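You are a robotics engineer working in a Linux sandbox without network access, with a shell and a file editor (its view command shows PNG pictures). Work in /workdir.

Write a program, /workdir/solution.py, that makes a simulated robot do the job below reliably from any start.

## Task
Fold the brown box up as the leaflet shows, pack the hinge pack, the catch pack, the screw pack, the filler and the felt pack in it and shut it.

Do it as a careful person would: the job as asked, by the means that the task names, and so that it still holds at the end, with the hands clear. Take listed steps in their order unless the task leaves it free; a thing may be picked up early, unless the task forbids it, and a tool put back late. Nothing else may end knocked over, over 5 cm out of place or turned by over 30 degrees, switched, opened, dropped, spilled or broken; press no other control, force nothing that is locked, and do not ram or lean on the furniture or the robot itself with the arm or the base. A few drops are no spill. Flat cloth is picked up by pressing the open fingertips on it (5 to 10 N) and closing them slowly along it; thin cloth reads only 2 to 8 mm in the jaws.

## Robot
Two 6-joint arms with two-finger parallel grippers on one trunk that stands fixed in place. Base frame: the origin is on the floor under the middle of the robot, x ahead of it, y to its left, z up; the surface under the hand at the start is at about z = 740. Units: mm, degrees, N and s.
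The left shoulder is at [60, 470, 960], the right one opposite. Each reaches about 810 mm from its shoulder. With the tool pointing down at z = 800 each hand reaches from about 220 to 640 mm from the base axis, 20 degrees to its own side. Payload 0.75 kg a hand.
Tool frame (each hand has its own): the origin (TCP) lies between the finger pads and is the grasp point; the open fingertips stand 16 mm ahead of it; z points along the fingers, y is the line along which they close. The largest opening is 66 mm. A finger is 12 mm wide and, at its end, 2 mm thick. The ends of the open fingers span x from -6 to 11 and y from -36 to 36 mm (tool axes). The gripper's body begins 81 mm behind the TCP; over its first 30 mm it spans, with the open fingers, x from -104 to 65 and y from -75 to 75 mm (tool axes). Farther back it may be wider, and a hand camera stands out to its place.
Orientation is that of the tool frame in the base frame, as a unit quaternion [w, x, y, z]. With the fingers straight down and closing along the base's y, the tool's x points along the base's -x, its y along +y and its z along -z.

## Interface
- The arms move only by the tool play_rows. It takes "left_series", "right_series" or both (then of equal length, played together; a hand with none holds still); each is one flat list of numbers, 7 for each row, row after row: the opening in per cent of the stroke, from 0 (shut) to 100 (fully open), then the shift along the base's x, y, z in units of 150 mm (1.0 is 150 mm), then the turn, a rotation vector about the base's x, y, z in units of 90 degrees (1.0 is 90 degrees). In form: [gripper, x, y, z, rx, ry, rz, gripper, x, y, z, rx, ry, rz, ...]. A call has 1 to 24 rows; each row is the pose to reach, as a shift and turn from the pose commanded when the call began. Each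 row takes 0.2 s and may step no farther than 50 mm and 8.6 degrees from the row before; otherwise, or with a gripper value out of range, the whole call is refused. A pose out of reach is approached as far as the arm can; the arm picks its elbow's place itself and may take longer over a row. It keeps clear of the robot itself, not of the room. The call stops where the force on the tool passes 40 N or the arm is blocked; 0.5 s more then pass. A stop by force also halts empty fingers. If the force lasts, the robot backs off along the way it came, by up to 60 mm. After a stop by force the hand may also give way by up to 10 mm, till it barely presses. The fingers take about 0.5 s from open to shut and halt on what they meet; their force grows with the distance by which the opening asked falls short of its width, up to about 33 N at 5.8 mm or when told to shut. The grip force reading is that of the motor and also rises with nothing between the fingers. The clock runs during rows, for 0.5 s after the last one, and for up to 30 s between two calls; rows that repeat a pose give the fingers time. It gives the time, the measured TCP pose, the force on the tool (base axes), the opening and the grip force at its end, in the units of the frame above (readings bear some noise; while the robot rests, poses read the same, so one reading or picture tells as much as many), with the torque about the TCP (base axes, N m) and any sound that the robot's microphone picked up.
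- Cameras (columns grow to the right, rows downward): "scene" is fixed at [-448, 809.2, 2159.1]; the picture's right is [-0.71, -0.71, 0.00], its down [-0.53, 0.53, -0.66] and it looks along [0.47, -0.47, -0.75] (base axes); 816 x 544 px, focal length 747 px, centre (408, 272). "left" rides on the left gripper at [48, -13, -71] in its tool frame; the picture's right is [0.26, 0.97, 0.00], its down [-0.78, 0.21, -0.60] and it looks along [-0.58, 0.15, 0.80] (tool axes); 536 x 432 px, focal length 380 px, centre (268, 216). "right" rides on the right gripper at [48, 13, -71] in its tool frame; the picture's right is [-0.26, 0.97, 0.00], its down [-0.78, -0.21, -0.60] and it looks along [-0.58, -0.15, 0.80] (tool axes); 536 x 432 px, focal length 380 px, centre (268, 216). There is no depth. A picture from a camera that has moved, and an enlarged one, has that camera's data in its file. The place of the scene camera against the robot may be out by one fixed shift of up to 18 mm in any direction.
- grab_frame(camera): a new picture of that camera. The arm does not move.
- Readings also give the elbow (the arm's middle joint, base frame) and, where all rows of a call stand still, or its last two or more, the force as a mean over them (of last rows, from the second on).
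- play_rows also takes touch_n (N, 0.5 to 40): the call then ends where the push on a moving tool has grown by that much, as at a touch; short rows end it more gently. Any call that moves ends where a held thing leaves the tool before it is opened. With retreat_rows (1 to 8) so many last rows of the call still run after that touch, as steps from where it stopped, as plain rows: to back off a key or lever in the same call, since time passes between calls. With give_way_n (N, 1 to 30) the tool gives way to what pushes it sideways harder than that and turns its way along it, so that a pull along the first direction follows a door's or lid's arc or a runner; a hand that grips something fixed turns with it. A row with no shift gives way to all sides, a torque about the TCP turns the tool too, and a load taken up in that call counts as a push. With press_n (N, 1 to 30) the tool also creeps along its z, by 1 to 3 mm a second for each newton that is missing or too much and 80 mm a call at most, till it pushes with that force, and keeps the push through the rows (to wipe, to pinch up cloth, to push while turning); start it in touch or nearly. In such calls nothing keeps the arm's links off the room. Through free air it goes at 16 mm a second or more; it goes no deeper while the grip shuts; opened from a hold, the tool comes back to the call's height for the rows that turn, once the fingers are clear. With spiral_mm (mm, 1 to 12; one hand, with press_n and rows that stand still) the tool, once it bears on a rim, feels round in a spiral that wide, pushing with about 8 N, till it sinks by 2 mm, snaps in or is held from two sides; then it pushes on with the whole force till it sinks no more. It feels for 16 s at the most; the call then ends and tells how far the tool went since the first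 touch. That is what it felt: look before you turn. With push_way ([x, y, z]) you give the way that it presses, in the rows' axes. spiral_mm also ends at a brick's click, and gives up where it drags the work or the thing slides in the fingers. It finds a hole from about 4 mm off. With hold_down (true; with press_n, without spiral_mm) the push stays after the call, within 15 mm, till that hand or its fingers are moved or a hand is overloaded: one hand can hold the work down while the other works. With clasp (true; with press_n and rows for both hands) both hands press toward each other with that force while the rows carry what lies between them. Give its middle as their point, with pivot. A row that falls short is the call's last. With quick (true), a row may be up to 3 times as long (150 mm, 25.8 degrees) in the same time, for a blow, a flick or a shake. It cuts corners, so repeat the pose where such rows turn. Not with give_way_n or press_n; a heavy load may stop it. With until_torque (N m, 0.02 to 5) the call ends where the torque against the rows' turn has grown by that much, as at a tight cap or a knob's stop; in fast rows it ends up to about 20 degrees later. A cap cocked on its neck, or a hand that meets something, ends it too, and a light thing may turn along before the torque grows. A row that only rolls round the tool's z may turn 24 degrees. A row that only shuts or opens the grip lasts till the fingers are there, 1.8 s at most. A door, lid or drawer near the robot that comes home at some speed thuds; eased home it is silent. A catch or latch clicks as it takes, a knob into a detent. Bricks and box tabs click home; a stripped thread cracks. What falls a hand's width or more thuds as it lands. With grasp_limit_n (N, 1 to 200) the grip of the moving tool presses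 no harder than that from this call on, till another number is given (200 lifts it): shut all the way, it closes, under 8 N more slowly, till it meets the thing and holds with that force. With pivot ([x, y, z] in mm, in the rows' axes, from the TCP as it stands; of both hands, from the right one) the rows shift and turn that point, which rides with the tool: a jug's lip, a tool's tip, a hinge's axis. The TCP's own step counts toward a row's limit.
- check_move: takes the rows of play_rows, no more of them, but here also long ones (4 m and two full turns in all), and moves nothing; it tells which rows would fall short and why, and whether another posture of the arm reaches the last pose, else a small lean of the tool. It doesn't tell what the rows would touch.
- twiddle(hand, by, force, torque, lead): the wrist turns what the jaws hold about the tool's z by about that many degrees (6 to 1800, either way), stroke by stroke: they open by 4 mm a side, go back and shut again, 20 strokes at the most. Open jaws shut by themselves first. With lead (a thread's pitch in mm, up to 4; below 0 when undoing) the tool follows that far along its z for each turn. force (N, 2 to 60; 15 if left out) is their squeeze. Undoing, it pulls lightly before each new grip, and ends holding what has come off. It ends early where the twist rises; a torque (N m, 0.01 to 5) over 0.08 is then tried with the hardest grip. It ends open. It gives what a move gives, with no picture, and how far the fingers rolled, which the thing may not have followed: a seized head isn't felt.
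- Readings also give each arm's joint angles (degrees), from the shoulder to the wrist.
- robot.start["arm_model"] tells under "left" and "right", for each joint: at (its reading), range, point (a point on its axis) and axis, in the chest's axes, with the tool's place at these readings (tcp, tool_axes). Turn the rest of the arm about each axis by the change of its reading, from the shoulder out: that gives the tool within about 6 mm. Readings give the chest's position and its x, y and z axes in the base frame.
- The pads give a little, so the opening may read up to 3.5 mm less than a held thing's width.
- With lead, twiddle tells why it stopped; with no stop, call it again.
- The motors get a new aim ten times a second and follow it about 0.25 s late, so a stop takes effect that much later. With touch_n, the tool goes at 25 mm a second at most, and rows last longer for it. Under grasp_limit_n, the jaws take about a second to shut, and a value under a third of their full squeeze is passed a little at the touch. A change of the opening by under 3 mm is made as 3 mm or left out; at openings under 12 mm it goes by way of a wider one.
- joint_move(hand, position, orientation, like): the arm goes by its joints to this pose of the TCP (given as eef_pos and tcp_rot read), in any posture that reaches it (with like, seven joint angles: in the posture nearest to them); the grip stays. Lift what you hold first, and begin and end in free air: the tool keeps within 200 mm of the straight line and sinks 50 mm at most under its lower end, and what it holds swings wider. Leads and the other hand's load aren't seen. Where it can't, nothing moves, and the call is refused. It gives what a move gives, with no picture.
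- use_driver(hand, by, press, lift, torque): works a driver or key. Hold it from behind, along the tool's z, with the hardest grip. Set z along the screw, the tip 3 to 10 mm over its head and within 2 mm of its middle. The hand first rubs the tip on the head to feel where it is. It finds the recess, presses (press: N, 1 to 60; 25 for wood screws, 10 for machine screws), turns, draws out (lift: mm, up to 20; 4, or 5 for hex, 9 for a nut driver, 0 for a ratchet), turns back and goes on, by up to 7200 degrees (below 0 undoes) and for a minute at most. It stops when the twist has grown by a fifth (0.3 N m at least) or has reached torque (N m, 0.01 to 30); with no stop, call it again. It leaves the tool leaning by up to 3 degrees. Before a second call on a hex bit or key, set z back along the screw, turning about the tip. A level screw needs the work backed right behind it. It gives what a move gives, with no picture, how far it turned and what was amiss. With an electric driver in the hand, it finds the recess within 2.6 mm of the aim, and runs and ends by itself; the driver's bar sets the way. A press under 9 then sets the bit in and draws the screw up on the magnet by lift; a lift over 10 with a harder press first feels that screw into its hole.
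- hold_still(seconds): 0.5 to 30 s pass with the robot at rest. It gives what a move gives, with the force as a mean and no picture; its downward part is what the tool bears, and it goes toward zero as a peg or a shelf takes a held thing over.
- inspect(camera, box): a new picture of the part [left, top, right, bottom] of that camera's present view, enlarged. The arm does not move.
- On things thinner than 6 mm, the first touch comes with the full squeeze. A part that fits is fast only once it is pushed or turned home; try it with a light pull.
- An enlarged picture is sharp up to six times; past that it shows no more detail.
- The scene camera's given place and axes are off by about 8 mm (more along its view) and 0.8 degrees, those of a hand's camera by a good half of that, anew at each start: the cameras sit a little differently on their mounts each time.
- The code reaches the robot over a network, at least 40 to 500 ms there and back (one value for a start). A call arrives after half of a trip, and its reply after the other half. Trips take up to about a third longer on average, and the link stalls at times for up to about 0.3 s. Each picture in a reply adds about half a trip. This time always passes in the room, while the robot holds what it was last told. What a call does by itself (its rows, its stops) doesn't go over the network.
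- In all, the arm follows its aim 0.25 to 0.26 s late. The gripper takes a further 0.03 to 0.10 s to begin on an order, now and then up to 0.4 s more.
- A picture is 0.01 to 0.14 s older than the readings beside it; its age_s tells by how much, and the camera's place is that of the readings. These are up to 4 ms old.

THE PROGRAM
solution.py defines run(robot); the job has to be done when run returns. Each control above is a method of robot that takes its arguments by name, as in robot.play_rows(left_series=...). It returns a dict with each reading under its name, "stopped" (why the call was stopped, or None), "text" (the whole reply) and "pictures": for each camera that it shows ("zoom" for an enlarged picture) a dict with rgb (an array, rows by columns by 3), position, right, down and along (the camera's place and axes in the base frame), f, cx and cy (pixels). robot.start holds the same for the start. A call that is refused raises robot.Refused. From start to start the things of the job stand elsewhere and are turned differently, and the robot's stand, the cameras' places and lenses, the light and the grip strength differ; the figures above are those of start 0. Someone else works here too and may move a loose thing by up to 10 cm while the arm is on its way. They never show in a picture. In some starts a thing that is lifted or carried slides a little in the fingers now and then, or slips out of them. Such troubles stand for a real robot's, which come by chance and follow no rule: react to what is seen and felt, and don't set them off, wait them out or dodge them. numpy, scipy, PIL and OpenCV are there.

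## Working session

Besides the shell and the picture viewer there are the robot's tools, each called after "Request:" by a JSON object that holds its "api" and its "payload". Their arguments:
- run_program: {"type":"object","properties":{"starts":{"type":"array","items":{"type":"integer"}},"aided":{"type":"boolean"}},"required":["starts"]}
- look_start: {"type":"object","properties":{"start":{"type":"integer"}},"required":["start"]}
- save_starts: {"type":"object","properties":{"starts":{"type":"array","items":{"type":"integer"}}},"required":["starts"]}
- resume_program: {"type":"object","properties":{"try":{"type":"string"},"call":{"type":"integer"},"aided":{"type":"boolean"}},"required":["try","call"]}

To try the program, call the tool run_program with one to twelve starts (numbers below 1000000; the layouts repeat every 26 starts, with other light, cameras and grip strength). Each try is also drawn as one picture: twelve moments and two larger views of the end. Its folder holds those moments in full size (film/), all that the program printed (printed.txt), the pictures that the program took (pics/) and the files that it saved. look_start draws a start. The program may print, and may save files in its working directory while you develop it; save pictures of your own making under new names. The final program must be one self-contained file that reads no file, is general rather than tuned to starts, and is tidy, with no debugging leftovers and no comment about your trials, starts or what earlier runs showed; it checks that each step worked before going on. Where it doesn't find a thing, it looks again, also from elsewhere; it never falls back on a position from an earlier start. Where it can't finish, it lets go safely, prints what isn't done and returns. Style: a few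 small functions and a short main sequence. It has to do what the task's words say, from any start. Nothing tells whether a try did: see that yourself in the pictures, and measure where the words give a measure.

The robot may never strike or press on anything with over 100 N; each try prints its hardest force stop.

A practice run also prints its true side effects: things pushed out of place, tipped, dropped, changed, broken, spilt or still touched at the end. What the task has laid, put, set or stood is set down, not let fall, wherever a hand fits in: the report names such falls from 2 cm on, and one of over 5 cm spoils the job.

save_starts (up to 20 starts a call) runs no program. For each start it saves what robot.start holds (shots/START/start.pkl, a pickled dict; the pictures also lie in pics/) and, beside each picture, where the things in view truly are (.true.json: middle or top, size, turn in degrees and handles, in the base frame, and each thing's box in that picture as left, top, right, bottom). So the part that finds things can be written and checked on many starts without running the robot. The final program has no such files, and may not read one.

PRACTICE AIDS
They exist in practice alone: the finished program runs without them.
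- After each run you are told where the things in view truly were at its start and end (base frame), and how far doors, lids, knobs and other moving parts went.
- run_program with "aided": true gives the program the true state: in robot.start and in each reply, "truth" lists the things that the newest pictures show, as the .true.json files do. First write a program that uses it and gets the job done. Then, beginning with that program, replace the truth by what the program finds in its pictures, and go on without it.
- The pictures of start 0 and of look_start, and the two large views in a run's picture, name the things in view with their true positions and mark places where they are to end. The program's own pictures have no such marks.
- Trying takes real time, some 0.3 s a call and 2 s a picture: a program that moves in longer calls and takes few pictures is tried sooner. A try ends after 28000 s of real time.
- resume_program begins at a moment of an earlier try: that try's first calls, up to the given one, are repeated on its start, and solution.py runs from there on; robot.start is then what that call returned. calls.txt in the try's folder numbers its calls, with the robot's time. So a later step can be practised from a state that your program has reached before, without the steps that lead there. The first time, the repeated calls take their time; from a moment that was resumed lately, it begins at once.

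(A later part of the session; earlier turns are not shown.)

```bash
cd /workdir; ls; ls src dev; wc -l src/*.py
```

```text
dev
pics
runs
shots
solution.py
src
start0
dev:
an1.py
an10.py
an2.py
an3.py
an4.py
an5.py
an6.py
an7.py
an8.py
an9.py
base.py
base2.py
base3.py
box.py
e1.py
e2.py
e3.py
e4.py
e5.py
e6.py
fake.py
fk.sh
geo.py
geom.py
kin.py
lg.sh
mk.sh
mont.py
rec.py
rect.py
seq1.py
seq1a.py
seq2.py
seq2a.py
seq3.py
seq3a.py
seq4.py
seq5.py
seq6.py
seq6a.py
seq6b.py
srch.py
topv.py

src:
a_geo.py
b_box.py
c_cell.py
d_see.py
dev.py
e_moves.py
f_tray.py
fake.py
g_lid.py
h_packs.py
lg.sh
lib.py
mk.sh
rd.py
rp.py
t1.py
t2.py
t3.py
t4.py
tr.py
  140 src/a_geo.py
   59 src/b_box.py
  149 src/c_cell.py
  104 src/d_see.py
   57 src/dev.py
  117 src/e_moves.py
  130 src/f_tray.py
   56 src/fake.py
  127 src/g_lid.py
   35 src/h_packs.py
    4 src/lib.py
   17 src/rd.py
   26 src/rp.py
   23 src/t1.py
   10 src/t2.py
   19 src/t3.py
   13 src/t4.py
    9 src/tr.py
 1095 total
```

```bash
cd /workdir/src; cat a_geo.py b_box.py c_cell.py
```

```text
"""Fold the brown box as its leaflet shows, pack five things in it and shut it.

Lengths are in mm, angles in degrees, forces in N. The box's frame has its origin on the table under the
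middle of the base, y toward the front wall and z up. The work is done with the lid to the robot's right;
where it lies to the left, the whole robot is driven through a mirror.
"""
from collections import namedtuple

import cv2
import numpy as np
from scipy.ndimage import map_coordinates
from scipy.optimize import least_squares
from scipy.spatial.transform import Rotation

TABLE = 740.0
UP = np.array([0.0, 0.0, 1.0])
SIDE = {"left": -1, "right": 1}
OTHER = {"left": "right", "right": "left"}


class Trouble(Exception):
    """A step could not be done."""


# ---------------------------------------------------------------- geometry

def unit(v):
    return np.asarray(v, float) / np.linalg.norm(v)


def cos_sin(angle):
    return np.cos(np.radians(angle)), np.sin(np.radians(angle))


def wrap(angle, period=360):
    return (angle + period / 2) % period - period / 2


def spin(rotvec):
    return Rotation.from_rotvec(rotvec, degrees=True).as_matrix()


def rotvec(R):
    return Rotation.from_matrix(R).as_rotvec(degrees=True)


def from_quat(q):
    return Rotation.from_quat(np.roll(q, -1)).as_matrix()


def ry(angle):
    c, s = cos_sin(angle)
    return np.array([[c, 0, s], [0, 1, 0], [-s, 0, c]])


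def rz(angle):
    c, s = cos_sin(angle)
    return np.array([[c, -s, 0], [s, c, 0], [0, 0, 1]])


def tool(heading, lean, roll=0):
    """Fingers that lean from straight down toward a heading; at roll 0 the camera is underneath."""
    return rz(heading) @ ry(180 - lean) @ rz(roll)


def between(a, b, share):
    """The pose that lies this share of the way from pose a to pose b."""
    return a[0] + (b[0] - a[0]) * share, spin(rotvec(b[1] @ a[1].T) * share) @ a[1]


def steps_between(a, b, length, angle):
    return max(np.linalg.norm(b[0] - a[0]) / length, np.linalg.norm(rotvec(b[1] @ a[1].T)) / angle, 1)


# ---------------------------------------------------------------- the arm's model

LIMITS = np.array([[-175, 175], [-104, 70], [25, 178], [-175, 175], [-105, 126], [-175, 175]], float)
STIFFNESS = np.array([300, 320, 420, 120, 120, 40.0])


def shoulder(hand):
    return np.array([60.0, -470.0 * SIDE[hand], 960.0])


def links(hand, q):
    """Orientation of the upper arm, the forearm, the wrist and the tool."""
    s = SIDE[hand]
    upper = rz(s * q[0]) @ ry(q[1])
    fore = upper @ ry(q[2])
    wrist = fore @ rz(s * q[3]) @ ry(q[4])
    return upper, fore, wrist, wrist @ rz(s * q[5])


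def forward(hand, q):
    upper, fore, _, R = links(hand, q)
    return shoulder(hand) + upper @ [60, 0, 300] + 300 * fore[:, 2] + 200 * R[:, 2], R


def inverse(hand, p, R, like):
    """Joint angles for a pose, in the wrist posture nearest to like; None where it is out of reach."""
    s, w = SIDE[hand], p - 200 * R[:, 2] - shoulder(hand)
    d, upper = np.linalg.norm(w), np.hypot(60, 300)
    if d > upper + 299:
        return None
    heading = np.degrees(np.arctan2(w[1], w[0]))
    lean = np.degrees(np.arccos(w[2] / d) - np.arccos((upper ** 2 + d ** 2 - 9e4) / (2 * upper * d)))
    bend = 180 - np.degrees(np.arccos((upper ** 2 + 9e4 - d ** 2) / (600 * upper)))
    M, options = (rz(heading) @ ry(lean + bend)).T @ R, []
    for k in (1, -1):
        wrist = np.degrees([s * np.arctan2(k * M[1, 2], k * M[0, 2]), k * np.arccos(np.clip(M[2, 2], -1, 1)),
                            s * np.arctan2(k * M[2, 1], -k * M[2, 0])])
        q = np.r_[s * heading, lean - 11.31, bend + 11.31, wrist]
        if (q >= LIMITS[:, 0]).all() and (q <= LIMITS[:, 1]).all():
            options.append(q)
    return min(options, key=lambda q: np.abs(q - like).sum(), default=None)


def joint_axes(hand, q):
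    """Each joint's axis, and a point on it as seen from the shoulder."""
    s, (upper, fore, wrist, _) = SIDE[hand], links(hand, q)
    elbow = upper @ [60, 0, 300]
    axes = np.array([s * UP, upper[:, 1], upper[:, 1], s * fore[:, 2], wrist[:, 1], s * wrist[:, 2]])
    return axes, np.array([0 * elbow, 0 * elbow, elbow] + 3 * [elbow + 300 * fore[:, 2]])


def torques(hand, q, point, force):
    """Joint torques (N m) from a force at a point that is given from the shoulder."""
    axes, origins = joint_axes(hand, q)
    return (np.cross(point - origins, force) * axes).sum(1) / 1000


def sag_and_play(hand, q):
    """How far each joint sinks under the arm's weight, and how far its friction holds it back."""
    origins = joint_axes(hand, q)[1]
    elbow, wrist = origins[2], origins[3]
    load = (torques(hand, q, 0.6 * elbow, -7.85 * UP) * [0, 1, 0, 0, 0, 0]
            + torques(hand, q, 0.4 * elbow + 0.6 * wrist, -8.83 * UP) * [0, 1, 1, 0, 0, 0]
            + torques(hand, q, wrist + links(hand, q)[3] @ [-8, 0, 75], -9.32 * UP))
    return (load * [0, 0.1875, 0.137, 0.48, 0.48, 0] - [0, 0.2, 0.1, 0, 0, 0],
            np.abs(load) * [0, 0.0725, 0.055, 0, 0, 0] + [0.2, 0.6, 0.3, 0.3, 0.28, 0.25])
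# ---------------------------------------------------------------- the box's model

Panel = namedtuple("Panel", "parent crease outward outline")


def both_halves(half):
    return half + [(-x, y) for x, y in half[::-1]]


def make_panels():
    """The blank's panels, each with a point of its crease and its flat outline, counter-clockwise."""
    panels = {
        "base": Panel(None, None, None, both_halves([(101.5, -101.5), (101.5, 101.5)])),
        "front": Panel("base", (0, 101.5), (0, 1), both_halves([(103, 101.5), (103, 154.7)])),
        "top": Panel("front", (0, 154.7), (0, 1), both_halves([(99.5, 154.7), (99.5, 161.2)])),
        "inner": Panel("top", (0, 161.2), (0, 1), both_halves([(99.5, 161.2), (96.5, 212.5)])),
        "back": Panel("base", (0, -101.5), (0, -1), both_halves([(101.5, -154.6), (101.5, -101.5)])),
        "lid": Panel("back", (0, -154.6), (0, -1), both_halves([(97.5, -347.8), (97.5, -154.6)])),
        "flap": Panel("lid", (0, -347.8), (0, -1), both_halves([(80, -393), (92, -347.8)])),
    }
    side = [(101.5, -100), (155, -100), (155, 100), (101.5, 100)]
    ear = [(104.5, 98.2), (153.3, 98.2), (153.3, 139), (143.5, 158.5), (104.5, 158.5)]
    wing = [(97, -340.5), (142, -323), (142, -211), (134, -194), (125, -180), (115, -169), (105, -163.5), (97, -162)]
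    for s in (1, -1):
        flip = lambda outline, t=1: [(s * x, t * y) for x, y in outline][::s * t]
        panels["side", s] = Panel("base", (101.5 * s, 0), (s, 0), flip(side))
        panels["wing", s] = Panel("lid", (97 * s, -267), (s, 0), flip(wing))
        for t in (1, -1):
            panels["ear", s, t] = Panel(("side", s), (129 * s, 98.2 * t), (0, t), flip(ear, t))
    return panels


PANELS = make_panels()


def panel_frame(name, angles):
    """The turn and shift that take a panel from the flat blank's mid-plane to its place in the box's frame."""
    parent, crease, outward, _ = PANELS[name]
    if parent is None:
        return np.eye(3), 1.5 * UP
    R, shift = panel_frame(parent, angles)
    fold, point = spin(angles.get(name, 0) * np.cross([*outward, 0], UP)), np.array([*crease, 0])
    return R @ fold, shift + R @ (point - fold @ point)


def outside(name, x, y, angles, clear=0.0):
    """A point on a panel's outer face, or clear of it, and the direction that pushes that face in."""
    R, shift = panel_frame(name, angles)
    return R @ [x, y, -1.5 - clear] + shift, R[:, 2]


Pack = namedtuple("Pack", "size spot")
PACKS = {
    "hinge pack": Pack((78, 46, 20), (40, 42, 0)),
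    "catch pack": Pack((70, 44, 20), (43, 44, 0)),
    "screw pack": Pack((60, 40, 20), (-45, 46, 0)),
    "filler": Pack((50, 50, 20), (-45, 55, 90)),
    "felt pack": Pack((56, 36, 18), (-48, 5, 0)),
}
# ---------------------------------------------------------------- moving the arms

Way = namedtuple("Way", "p R gap force", defaults=(None, None, None, None))
TIP = (4, 0, 16)


class Arm:
    """One arm: its calibration, and the orders that bring its soft joints to a pose and make them push."""

    def __init__(self, hand, reading):
        self.hand, self.offset, self.shift, self.lens = hand, np.zeros(6), np.zeros(3), np.zeros(6)
        self.trim, self.drift = np.zeros((2, 6)), np.zeros(6)
        self.take_over(reading)

    def take_over(self, reading):
        """Go on from where the arm is, as at the start or after a stop."""
        self.q, self.sent = self.joints(reading), self.read_pose(reading)
        gap = 0 if reading[self.hand + "_finger_force"] > 2 else min(reading[self.hand + "_opening"], 66)
        self.aim = Way(*self.pose(reading), gap, np.zeros(3))

    def read_pose(self, reading):
        return np.array(reading[self.hand + "_eef_pos"]), from_quat(reading[self.hand + "_tcp_rot"])

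    def joints(self, reading):
        return np.delete(reading[self.hand + "_joint angles"], 2) + self.offset

    def pose(self, reading):
        q, (p, R) = self.joints(reading), self.read_pose(reading)
        (p0, R0), (p1, R1) = forward(self.hand, q - self.offset), forward(self.hand, q)
        return p + p1 - p0 + self.shift, R1 @ R0.T @ R

    def order(self, way):
        """The pose to command for a way-point, and its joint angles."""
        q = inverse(self.hand, way.p - self.shift, way.R, self.q)
        if q is None:
            raise Trouble(f"the {self.hand} hand cannot reach {way.p.round()}")
        self.drift, self.q, self.aim = np.clip(self.drift + (q - self.q) / 0.06, -1, 1), q, way
        sag, play = sag_and_play(self.hand, q)
        push = np.degrees(torques(self.hand, q, way.p + way.R @ TIP - shoulder(self.hand), way.force) / STIFFNESS)
        trim = (self.trim[0] * (1 - self.drift) + self.trim[1] * (1 + self.drift)) / 2
        told = q - self.offset - sag + play * self.drift + push + trim
        p, R = forward(self.hand, told)
        return p + [-0.3, -0.3 * SIDE[self.hand], 0.5], R, told

    def learn(self, before, reading):
        """After a move through free air, trim each joint's order for the way that it went."""
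        now = self.joints(reading)
        went, short = (now - before) * self.drift, (self.q - now) * self.drift
        for j in np.flatnonzero((np.abs(self.drift) == 1) & (went > -0.05) & ((went > 0.1) | (short > 0))):
            k = int(self.drift[j] > 0)
            self.trim[k, j] = np.clip(self.trim[k, j] + self.q[j] - now[j], -1, 1)

    def rows(self, ways, step):
        """Way-points in full, cut into short steps; what a way-point leaves out stays as it was."""
        rows = [self.aim]
        for way in ways:
            a = rows[-1]
            b = Way(*(old if new is None else np.asarray(new, float) for new, old in zip(way, a)))
            n = int(np.ceil(max(steps_between(a, b, step, 5.5), np.linalg.norm(b.force - a.force) / 4)))
            rows += [Way(*between(a, b, i / n), b.gap, a.force + (b.force - a.force) * i / n) for i in range(1, n + 1)]
        return rows[1:]


class Cell:
    """The robot's two arms, and the box as it was last seen."""

    def __init__(self, robot):
        self.robot, self.reading, self.heard = robot, robot.start, ""
        self.arms = {hand: Arm(hand, robot.start) for hand in SIDE}
        self.centre, self.yaw, self.angles = np.array([400, 0, TABLE]), 0.0, {}

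    def place(self, point):
        return self.centre + rz(self.yaw) @ point

    def at(self, point, R, tip=TIP, gap=None, force=None):
        """The way-point that puts a point of the tool at a point of the box's frame."""
        B = rz(self.yaw)
        return Way(self.place(point) - B @ R @ tip, B @ R, gap, None if force is None else B @ force)

    def where(self, hand, tip=TIP):
        p, R = self.arms[hand].pose(self.reading)
        return (p + R @ tip - self.centre) @ rz(self.yaw)

    def move(self, step=24, free=False, limit=None, **ways):
        """Play way-points for one hand or both."""
        rows = {hand: self.arms[hand].rows(ways[hand], step) for hand in ways}
        count = max(map(len, rows.values()))
        if FAKE: FAKE.check(self, rows)  #dev
        before = {hand: arm.joints(self.reading) for hand, arm in self.arms.items()}
        series, last = [], {hand: arm.sent for hand, arm in self.arms.items()}
        for i in range(count):
            goal = {hand: arm.order(rows[hand][min(i, len(rows[hand]) - 1)])[:2] if hand in rows else arm.sent
                    for hand, arm in self.arms.items()}
            n = int(np.ceil(max(steps_between(last[hand], goal[hand], 49, 8.5) for hand in SIDE)))
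            series += [{hand: (*between(last[hand], goal[hand], k / n), self.arms[hand].aim.gap) for hand in SIDE}
                       for k in range(1, n + 1)]
            last = goal
        for part in np.array_split(series, np.ceil(len(series) / 24)):
            self.play(part, {"grasp_limit_n": limit} if limit else {})
        for hand in ways if free else ():
            self.arms[hand].learn(before[hand], self.reading)

    def play(self, series, options):
        for hand, arm in self.arms.items():
            numbers = [(gap / 0.66, *(p - arm.sent[0]) / 150, *rotvec(R @ arm.sent[1].T) / 90)
                       for p, R, gap in (row[hand] for row in series)]
            options = {**options, hand + "_series": np.ravel(numbers).tolist()}
            arm.sent = series[-1][hand][:2]
        self.note(self.robot.play_rows(**options))

    def note(self, reading):
        self.reading = reading
        self.heard += "".join(line for line in reading["text"].splitlines() if line.startswith("heard"))
        odd(reading)  #dev
        if reading["stopped"]:
            raise Trouble(reading["stopped"])

    def jump(self, hand, way):
        """Go by the joints, which also makes the commanded pose known exactly."""
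        arm = self.arms[hand]
        arm.q = np.r_[arm.q[:3], 0, 70, 0]
        p, R, told = arm.order(Way(way.p, way.R, arm.aim.gap, np.zeros(3)))
        arm.sent = p, R
        self.note(self.robot.joint_move(hand=hand, position=p.tolist(), like=np.insert(told, 2, 0).tolist(),
                                        orientation=np.roll(Rotation.from_matrix(R).as_quat(), 1).tolist()))

    def settle(self, *hands, within=0.8):
        """Nudge hands in free air until they are where they were sent."""
        for _ in range(3):
            off = [self.arms[hand] for hand in hands]
            off = [arm for arm in off if np.linalg.norm(arm.aim.p - arm.pose(self.reading)[0]) > within]
            if not off:
                return
            for arm in off:
                error = arm.q - arm.joints(self.reading)
                arm.drift = np.sign(error) * (np.abs(error) > [0.04, 0.04, 0.06, 0.15, 0.1, 0.3])
            self.move(free=True, **{arm.hand: [Way()] for arm in off})

    def against(self, hand, ways, step=24):
        """Move one hand while the other, which holds the work down, pushes back as hard as it pushes."""
        rows, down = self.arms[hand].rows(ways, step), self.arms[OTHER[hand]].aim.force[2]
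        self.move(45, **{hand: rows, OTHER[hand]: [Way(force=(*-0.7 * row.force[:2], down)) for row in rows]})

    def wait(self, seconds):
        self.note(self.robot.hold_still(seconds=seconds))

    def rise(self, height, *hands):
        """Stop pushing, then go straight up."""
        self.move(**{hand: [Way(force=(0, 0, 0)), Way(self.arms[hand].aim.p + height * UP)] for hand in hands})
```

```bash
cd /workdir/src; cat d_see.py dev.py e_moves.py
```

```text
# ---------------------------------------------------------------- seeing

FINGER = np.array([(x, y, z) for xs, ys, z in (((-4, 12), (30, 38), 18), ((-29, 32), (33, 60), -45)) for x in xs for y in ys])


def grow(mask, pixels):
    return cv2.dilate(mask.astype(np.uint8), cv2.getStructuringElement(cv2.MORPH_ELLIPSE, (2 * pixels + 1,) * 2)) > 0


def shrink(mask, pixels):
    return ~grow(~mask, pixels)


class View:
    """A hand camera's picture, white-balanced on the blue table and sorted by colour."""

    def __init__(self, arm, reading, picture):
        self.arm, self.q = arm, arm.joints(reading) - arm.offset
        self.f, self.middle = picture["f"], np.array([picture["cx"], picture["cy"]]) - 0.5
        self.shape = picture["rgb"].shape[:2]
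        p, R = forward(arm.hand, self.q)
        self.mount = (picture["position"] - p) @ R, R.T @ np.transpose([picture[k] for k in ("right", "down", "along")])
        self.place()
        p, R = arm.pose(reading)
        free = self.cover([p + (FINGER * (1, s, 1)) @ R.T for s in (1, -1)]) == 0
        rgb = cv2.GaussianBlur(picture["rgb"].astype(np.float32), (0, 0), 0.8) + 4
        red, blue, bright = np.log(rgb[..., 0] / rgb[..., 1]), np.log(rgb[..., 2] / rgb[..., 1]), rgb.max(2)
        table = free & (blue - red > 0.2) & (bright > 70)
        if table.sum() > 3000:
            red, blue = red - np.median(red[table]) - 0.21, blue - np.median(blue[table]) + 0.21
            bright = bright / np.median(bright[table]) * 140
        self.red, self.blue, self.bright, self.free = red, blue, bright, free
        self.table, self.card = self.like(-0.22, 0.22, 0.17, 50), shrink(self.like(0.2, -0.33, 0.2, 50), 1)
        self.outline = cv2.GaussianBlur(np.float32(grow(self.card, 1) & grow(self.table, 12)) - self.table, (0, 0), 1)

    def like(self, red, blue, within, bright):
        """Where the colour, as the logarithms of red and blue over green, is near this one."""
        return self.free & (np.hypot(self.red - red, self.blue - blue) < within) & (self.bright > bright)

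    def place(self):
        """Work out from the arm's calibration where the camera truly was."""
        arm = self.arm
        p, R = forward(arm.hand, self.q + arm.offset)
        self.eye, self.axes = p + arm.shift + R @ (self.mount[0] + arm.lens[:3]), R @ spin(arm.lens[3:]) @ self.mount[1]

    def on_plane(self, pixels, height):
        rays = np.c_[(pixels - self.middle) / self.f, np.ones(len(pixels))] @ self.axes.T
        return self.eye + rays * (TABLE + height - self.eye[2]) / np.minimum(rays[:, 2:], -0.01)

    def cover(self, solids):
        """The pixels that some convex solids, given by their corners, would hide."""
        mask = np.zeros(self.shape, np.uint8)
        for corners in solids:
            seen = (corners - self.eye) @ self.axes
            pixels = self.middle + self.f * seen[:, :2] / np.maximum(seen[:, 2:], 10)
            cv2.fillConvexPoly(mask, cv2.convexHull(np.int32(16 * pixels)), 1, shift=4)
        return mask

    def borders(self):
        """Points, finer than pixels, where card meets table."""
        near, level, points = grow(self.card, 4) & grow(shrink(self.table, 1), 4), self.red - self.blue - BORDER, []
        for step in ((0, 1), (1, 0)):
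            after = np.roll(level, np.negative(step), (0, 1))
            found = np.nonzero((near & (level * after < 0))[:-1, :-1])
            points += [(np.transpose(found) + np.outer(level[found] / (level - after)[found], step))[:, ::-1]]
        return np.vstack(points)


BORDER = 0.12


def blank_distance():
    """A function that tells how far points of the box's frame lie outside the flat blank."""
    inside = np.zeros((4000, 2400), np.uint8)
    for panel in PANELS.values():
        cv2.fillConvexPoly(inside, np.int32(np.add(panel.outline, (300, 600)) * 64), 1, shift=4)
    inside = shrink(grow(inside, 8), 8).astype(np.uint8)
    field = (cv2.distanceTransform(1 - inside, cv2.DIST_L2, 5) - cv2.distanceTransform(inside, cv2.DIST_L2, 5)) / 4
    field = cv2.GaussianBlur(field, (0, 0), 1.5).astype(float) + 0.12
    return lambda points: map_coordinates(field, (4 * (points[:, 1::-1] + (600, 300))).T, order=1, mode="nearest")


def fit_arms(cell, views):
    """Fit the joints' offsets and the cameras' places so that all views agree on the flat blank; give each view's misfit."""
    distance, borders = blank_distance(), [view.borders()[::6] for view in views]
    spread = np.array(2 * [1.5, 1, 1, 3, 2, 3, 6, 6, 4, 3, 3, 3, 0.5, 0.5, 0.5] + [60, 60, 20])
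    start = np.r_[np.zeros(30), cell.centre[:2], cell.yaw]

    def misfits(x):
        x = start + x * spread
        for arm, part in zip(cell.arms.values(), (x[:15], x[15:30])):
            arm.offset, arm.shift, arm.lens = part[:6], part[6:9], part[9:]
        cell.centre, cell.yaw = np.r_[x[30:32], TABLE], x[32]
        for view, pixels in zip(views, borders):
            view.place()
            yield np.minimum(*(distance((view.on_plane(pixels, z) - cell.centre) @ rz(cell.yaw)) for z in (0, 3)))

    x = np.zeros(33)
    for scale in np.geomspace(30, 0.8, 16):
        r = np.concatenate(list(misfits(x)))
        J = np.array([np.concatenate(list(misfits(x + 0.02 * step))) - r for step in np.eye(33)]) / 0.02
        weighted = J * 0.3 / (1 + (r / scale) ** 2) ** 2 / max(scale / 4, 1)
        x -= np.linalg.solve(weighted @ J.T + np.eye(33), weighted @ r + x)
    return list(misfits(x))
import pickle  #dev
np.set_printoptions(suppress=True, precision=1, linewidth=200)  #dev
FAKE = None  #dev
CAL = {4: {'left': ([0.67, 0.32, -0.62, -2.6, -0.63, -1.0], [-5.62, -1.41, -0.7]), 'right': ([0.65, 0.17, -0.13, -2.02, -0.55, -2.5], [-2.14, 3.02, 0.19])}, 1: {'left': ([1.42, 0.63, -0.25, -4.96, -1.33, 1.0], [-4.5, -3.51, 3.39]), 'right': ([-0.64, -0.15, -0.3, 1.85, -2.01, -3.5], [-9.63, 0.45, -0.9])}}  #dev
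NAMES = {'front wall': 'front', 'wall top': 'top', 'inner wall': 'inner', 'back wall': 'back', 'lid': 'lid', 'lid flap': 'flap', **{f'{w} side': ('side', s) for w, s in (('left', 1), ('right', -1))}, **{f'{w} lid wing': ('wing', s) for w, s in (('left', 1), ('right', -1))}, **{f'{w} {e} ear': ('ear', s, t) for w, s in (('left', 1), ('right', -1)) for e, t in (('front', 1), ('back', -1))}}  #dev
def log(*a):
    with open('log.txt', 'a') as f: print(*a, file=f)
def odd(r):
    o = [l for l in r['text'].split('\n') if not l.startswith(('clock', 'left_', 'right_', 'chest', 'left joints', 'right joints'))]
    if o or r['stopped']: log('ODD', r['clock'], o)
def things(cell): return {t['name']: t for t in cell.robot.truth or []}
def state(cell):
    T = dict(things(cell)); b = T.get('brown box', {})
    if 'brown box lid' in T and 'brown box back wall' not in T and b:
        d = (np.array(T['brown box lid']['pivot']) - b['centre']) @ rz(b['yaw'] - 180); T['brown box back wall'] = {'now': np.degrees(np.arctan2(d[2], -d[1] - 101.5))}
    return f"{b.get('centre')} {b.get('yaw')} t{b.get('tilt')} " + ' '.join(f"{''.join(w[0] for w in n[10:].split())}={t['now']:.1f}" for n, t in T.items() if 'now' in t)
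def say(cell, hand, tag='', tip=(4, 0, 16)):
    A = cell.arms[hand]; p, R = A.pose(cell.reading); B = rz(cell.yaw)
    log(tag, hand[0], 'tip', cell.where(hand, tip), 'err', (p + R @ tip - A.aim.p - A.aim.R @ tip) @ B, 'F', (np.array(cell.reading[hand + '_ft_force']) @ B).round(), 'op', cell.reading[hand + '_opening'], cell.reading[hand + '_finger_force'], state(cell))
def zoom(cell, p, size=150):
    c = cell.robot.grab_frame(camera='scene')['pictures']['scene'] if not hasattr(cell, 'sc') else cell.sc
    cell.sc = c; d = cell.place(p) - c['position']; z = d @ c['along']; x = c['cx'] + c['f'] * (d @ c['right']) / z; y = c['cy'] + c['f'] * (d @ c['down']) / z; w = size * c['f'] / z
    cell.robot.inspect(camera='scene', box=[int(v) for v in (max(0, x - 1.5 * w), max(0, y - w), min(816, x + 1.5 * w), min(544, y + w))])
def true_look(cell):
    if FAKE: return
    cell.robot.grab_frame(camera='scene'); T = things(cell); A = [(0, 0)]; Q = [T['brown box']['centre'][:2]]
    for n, k in NAMES.items():
        t = T.get('brown box ' + n)
        if t: cell.angles[k] = t['now']
        if t and PANELS[k].parent == 'base': A.append(PANELS[k].crease); Q.append(t['pivot'][:2])
    A = np.array(A, float); Q = np.array(Q, float); a = A - A.mean(0); c = Q - Q.mean(0); y = T['brown box']['yaw'] - 180; w = 5000
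    cell.yaw = np.degrees(np.arctan2((a[:, 0] * c[:, 1] - a[:, 1] * c[:, 0]).sum() + w * np.sin(np.radians(y)), (a * c).sum() + w * np.cos(np.radians(y))))
    cell.centre = np.r_[Q.mean(0) - rz(cell.yaw)[:2, :2] @ A.mean(0), TABLE]; log('look', cell.centre, round(cell.yaw, 1), state(cell))
class Rec:
    """Records every call; answers the first n calls from an earlier record when resuming."""
    def __init__(s, robot, old=None, n=0):
        s.robot = robot; s.Refused = robot.Refused; s.start = robot.start; s.old = []; s.i = 0; s.out = open('rec.pkl', 'wb')
        if old and not FAKE:
            with open(f'/workdir/runs/{old}/rec.pkl', 'rb') as f: s.start = pickle.load(f); s.old = [pickle.load(f) for _ in range(n)]
        s.truth = s.start.get('truth'); pickle.dump(s.start, s.out)
    def __getattr__(s, name):
        def call(**kw):
            if s.i < len(s.old):
                n, k, r = s.old[s.i]
                if n != name or repr(k)[:2000] != repr(kw)[:2000]: log('REPLAY DIFFERS', s.i + 1, n, name)
                if s.i == len(s.old) - 1: log('RESUMED')
            else:
                try: r = getattr(s.robot, name)(**kw)
                except s.Refused as e: r = str(e)
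            s.i += 1; pickle.dump((name, kw, r), s.out); s.out.flush()
            if isinstance(r, str): raise s.Refused(r)
            s.truth = r.get('truth') or s.truth
            return r
        return call
def find_pack(cell, name):
    T = {'hinge pack': ([354, 293], 130), 'catch pack': ([365, -474], -135), 'screw pack': ([477, 304], -156), 'filler': ([455, -459], 60), 'felt pack': ([326, -435], 179)}
    return np.array(T[name][0], float), T[name][1]
# ---------------------------------------------------------------- ways of handling card

def lowest(R, y=0):
    """The corner of a fingertip that meets the table first."""
    return (10 if R[2, 0] < -0.08 else -2 if R[2, 0] > 0.08 else 4, y, 16)


def hold(cell, hand, x, y, R, force, over=110):
    """Press the card on the table with shut fingers."""
    at = lambda z, **more: cell.at((x, y, z), R, lowest(R), **more)
    cell.move(free=True, **{hand: [at(over, gap=0), at(14)]})
    cell.settle(hand, within=2)
    cell.move(8, **{hand: [at(3), at(3, force=-force * UP)]})
    say(cell, hand, 'hold', lowest(R))  #dev


class Edge:
    """A crease, the free edge beyond it, and an open hand whose outer finger works on that edge."""

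    def __init__(self, cell, hand, name, spot, reach, R):
        self.cell, self.hand, self.name, self.reach, self.R = cell, hand, name, reach, R
        self.outward = np.array([*PANELS[name].outward, 0.0])
        self.crease = np.array([*np.where(self.outward[:2], PANELS[name].crease, spot), 1.5])
        self.outer, self.gap = np.sign(R[:, 1] @ self.outward), 66

    def tip(self):
        return lowest(self.R, self.outer * self.gap / 2)

    def at(self, angle, scoop=6, radius=0, drop=0, push=0, lift=0):
        """The outer fingertip at the edge, pushing along the card and lifting across it."""
        c, s = cos_sin(angle)
        along, across = c * self.outward + s * UP, c * UP - s * self.outward
        point = self.crease + (self.reach + radius) * along - 1.2 * across - drop * UP
        R = spin(scoop * np.cross(UP, self.outward)) @ self.R
        return self.cell.at(point, R, self.tip(), self.gap, lift * across - push * along)

    def angle(self):
        """Where the fingertip is, seen from the crease."""
        tip = self.cell.where(self.hand, self.tip()) - self.crease
        return np.degrees(np.arctan2(tip[2], tip @ self.outward))

    def move(self, ways, step=24):
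        self.cell.against(self.hand, ways, step)
        say(self.cell, self.hand, str(self.name), self.tip())  #dev

    def come_down(self, scoop, height):
        self.cell.move(free=True, **{self.hand: [self.at(0, scoop, 8, -height), self.at(0, scoop, 8, -10)]})
        self.cell.settle(self.hand)

    def pry(self, lift, path):
        """Raise the edge off the table by the pad's friction, along a path of (angle, scoop, radius, push)."""
        scoop = path[0][1]
        self.move([self.at(0, scoop, 7, lift=-2), self.at(0, scoop, push=2, lift=-2),
                   self.at(0, scoop, push=22, lift=-1), self.at(0, scoop, push=22)], 4)
        self.move([self.at(a, k, radius, push=push, lift=lift * min(1, a / 10)) for a, k, radius, push in path], 4)

    def drop(self, angle, scoop):
        """Let a raised edge spring back, and draw the finger away from it."""
        self.move([self.at(0.7 * angle, scoop, push=3, lift=1), self.at(0.5 * angle, scoop, 11)], 6)

    def bend_over(self, top, force, seconds):
        """From under the raised edge push the panel over to top, let its crease set there, and ease it back."""
        self.move([self.at(0, 6, 10, -25), self.at(0, 6, 8, -6)], 12)
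        self.move([self.at(a, drop=13, push=push, lift=lift) for a, push, lift in
                   ((22, 0, 0), (24, 4, 2), (32, 4, 4), (45, 3, 4), (60, 1, 4))], 6)
        self.gap = 30
        self.move([self.at(60, drop=13, lift=3)] * 2, 8)
        self.move([self.at(a, radius=-8, lift=np.interp(a, (top - 25, top), (4, force)))
                   for a in np.linspace(75, top, 7)], 8)
        for _ in range(seconds // 2):
            force = np.clip(force + 0.7 * (top - self.angle()), 3, 18)
            self.move([self.at(top, radius=-8, lift=force)] * 6)
        self.move([self.at(a - 4, radius=-6) for a in np.linspace(top - 6, 0.45 * top, 6)], 10)
        self.cell.rise(55, self.hand)


def crease_up(cell, edge):
    """Pry a short panel up, so that it stays clear of the table."""
    edge.come_down(6, 90)
    edge.pry(5, [(a, 6, 0, np.interp(a, (20, 27, 50), (22, 20, 8))) for a in (5, 10, 15, 20, 27, 35, 43, 50)])
    edge.drop(50, 6)


def on_front(cell, z=25, tilt=0, **more):
    """The left hand astride the rolled front wall, with the tray tilted forward about that wall's foot."""
    T, foot = spin([-tilt, 0, 0]), np.array([0, 103, 0])
    return cell.at(foot + T @ (0, -5, z), T @ tool(0, 0), **more)


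def pinch_front(cell):
    cell.move(free=True, left=[on_front(cell, 110, gap=40), on_front(cell, 65)])
    cell.settle("left", within=1.5)
    cell.move(12, free=True, left=[on_front(cell)])
    cell.move(left=[Way(gap=0)] * 3)
    say(cell, 'left', 'pinched')  #dev


def shifting(cell, x, y):
    """Move the box's frame, step by step, until it stands square at this place."""
    start, goal = (cell.centre, rz(cell.yaw)), (np.array([x, y, TABLE]), np.eye(3))
    for share in (0.25, 0.5, 0.75, 1):
        cell.centre, B = between(start, goal, share)
        cell.yaw = rotvec(B)[2]
        yield


def drag(cell, x, y):
    """Pull the formed tray by its front wall until it stands square at this place."""
    pinch_front(cell)
    cell.move(10, left=[on_front(cell) for _ in shifting(cell, x, y)])
    say(cell, 'left', 'dragged')  #dev


def release(cell, hand, gap=40, height=85):
    cell.move(**{hand: [Way(force=(0, 0, 0))]})
    cell.move(**{hand: [Way(gap=gap)] * 3})
    cell.rise(height, hand)
```

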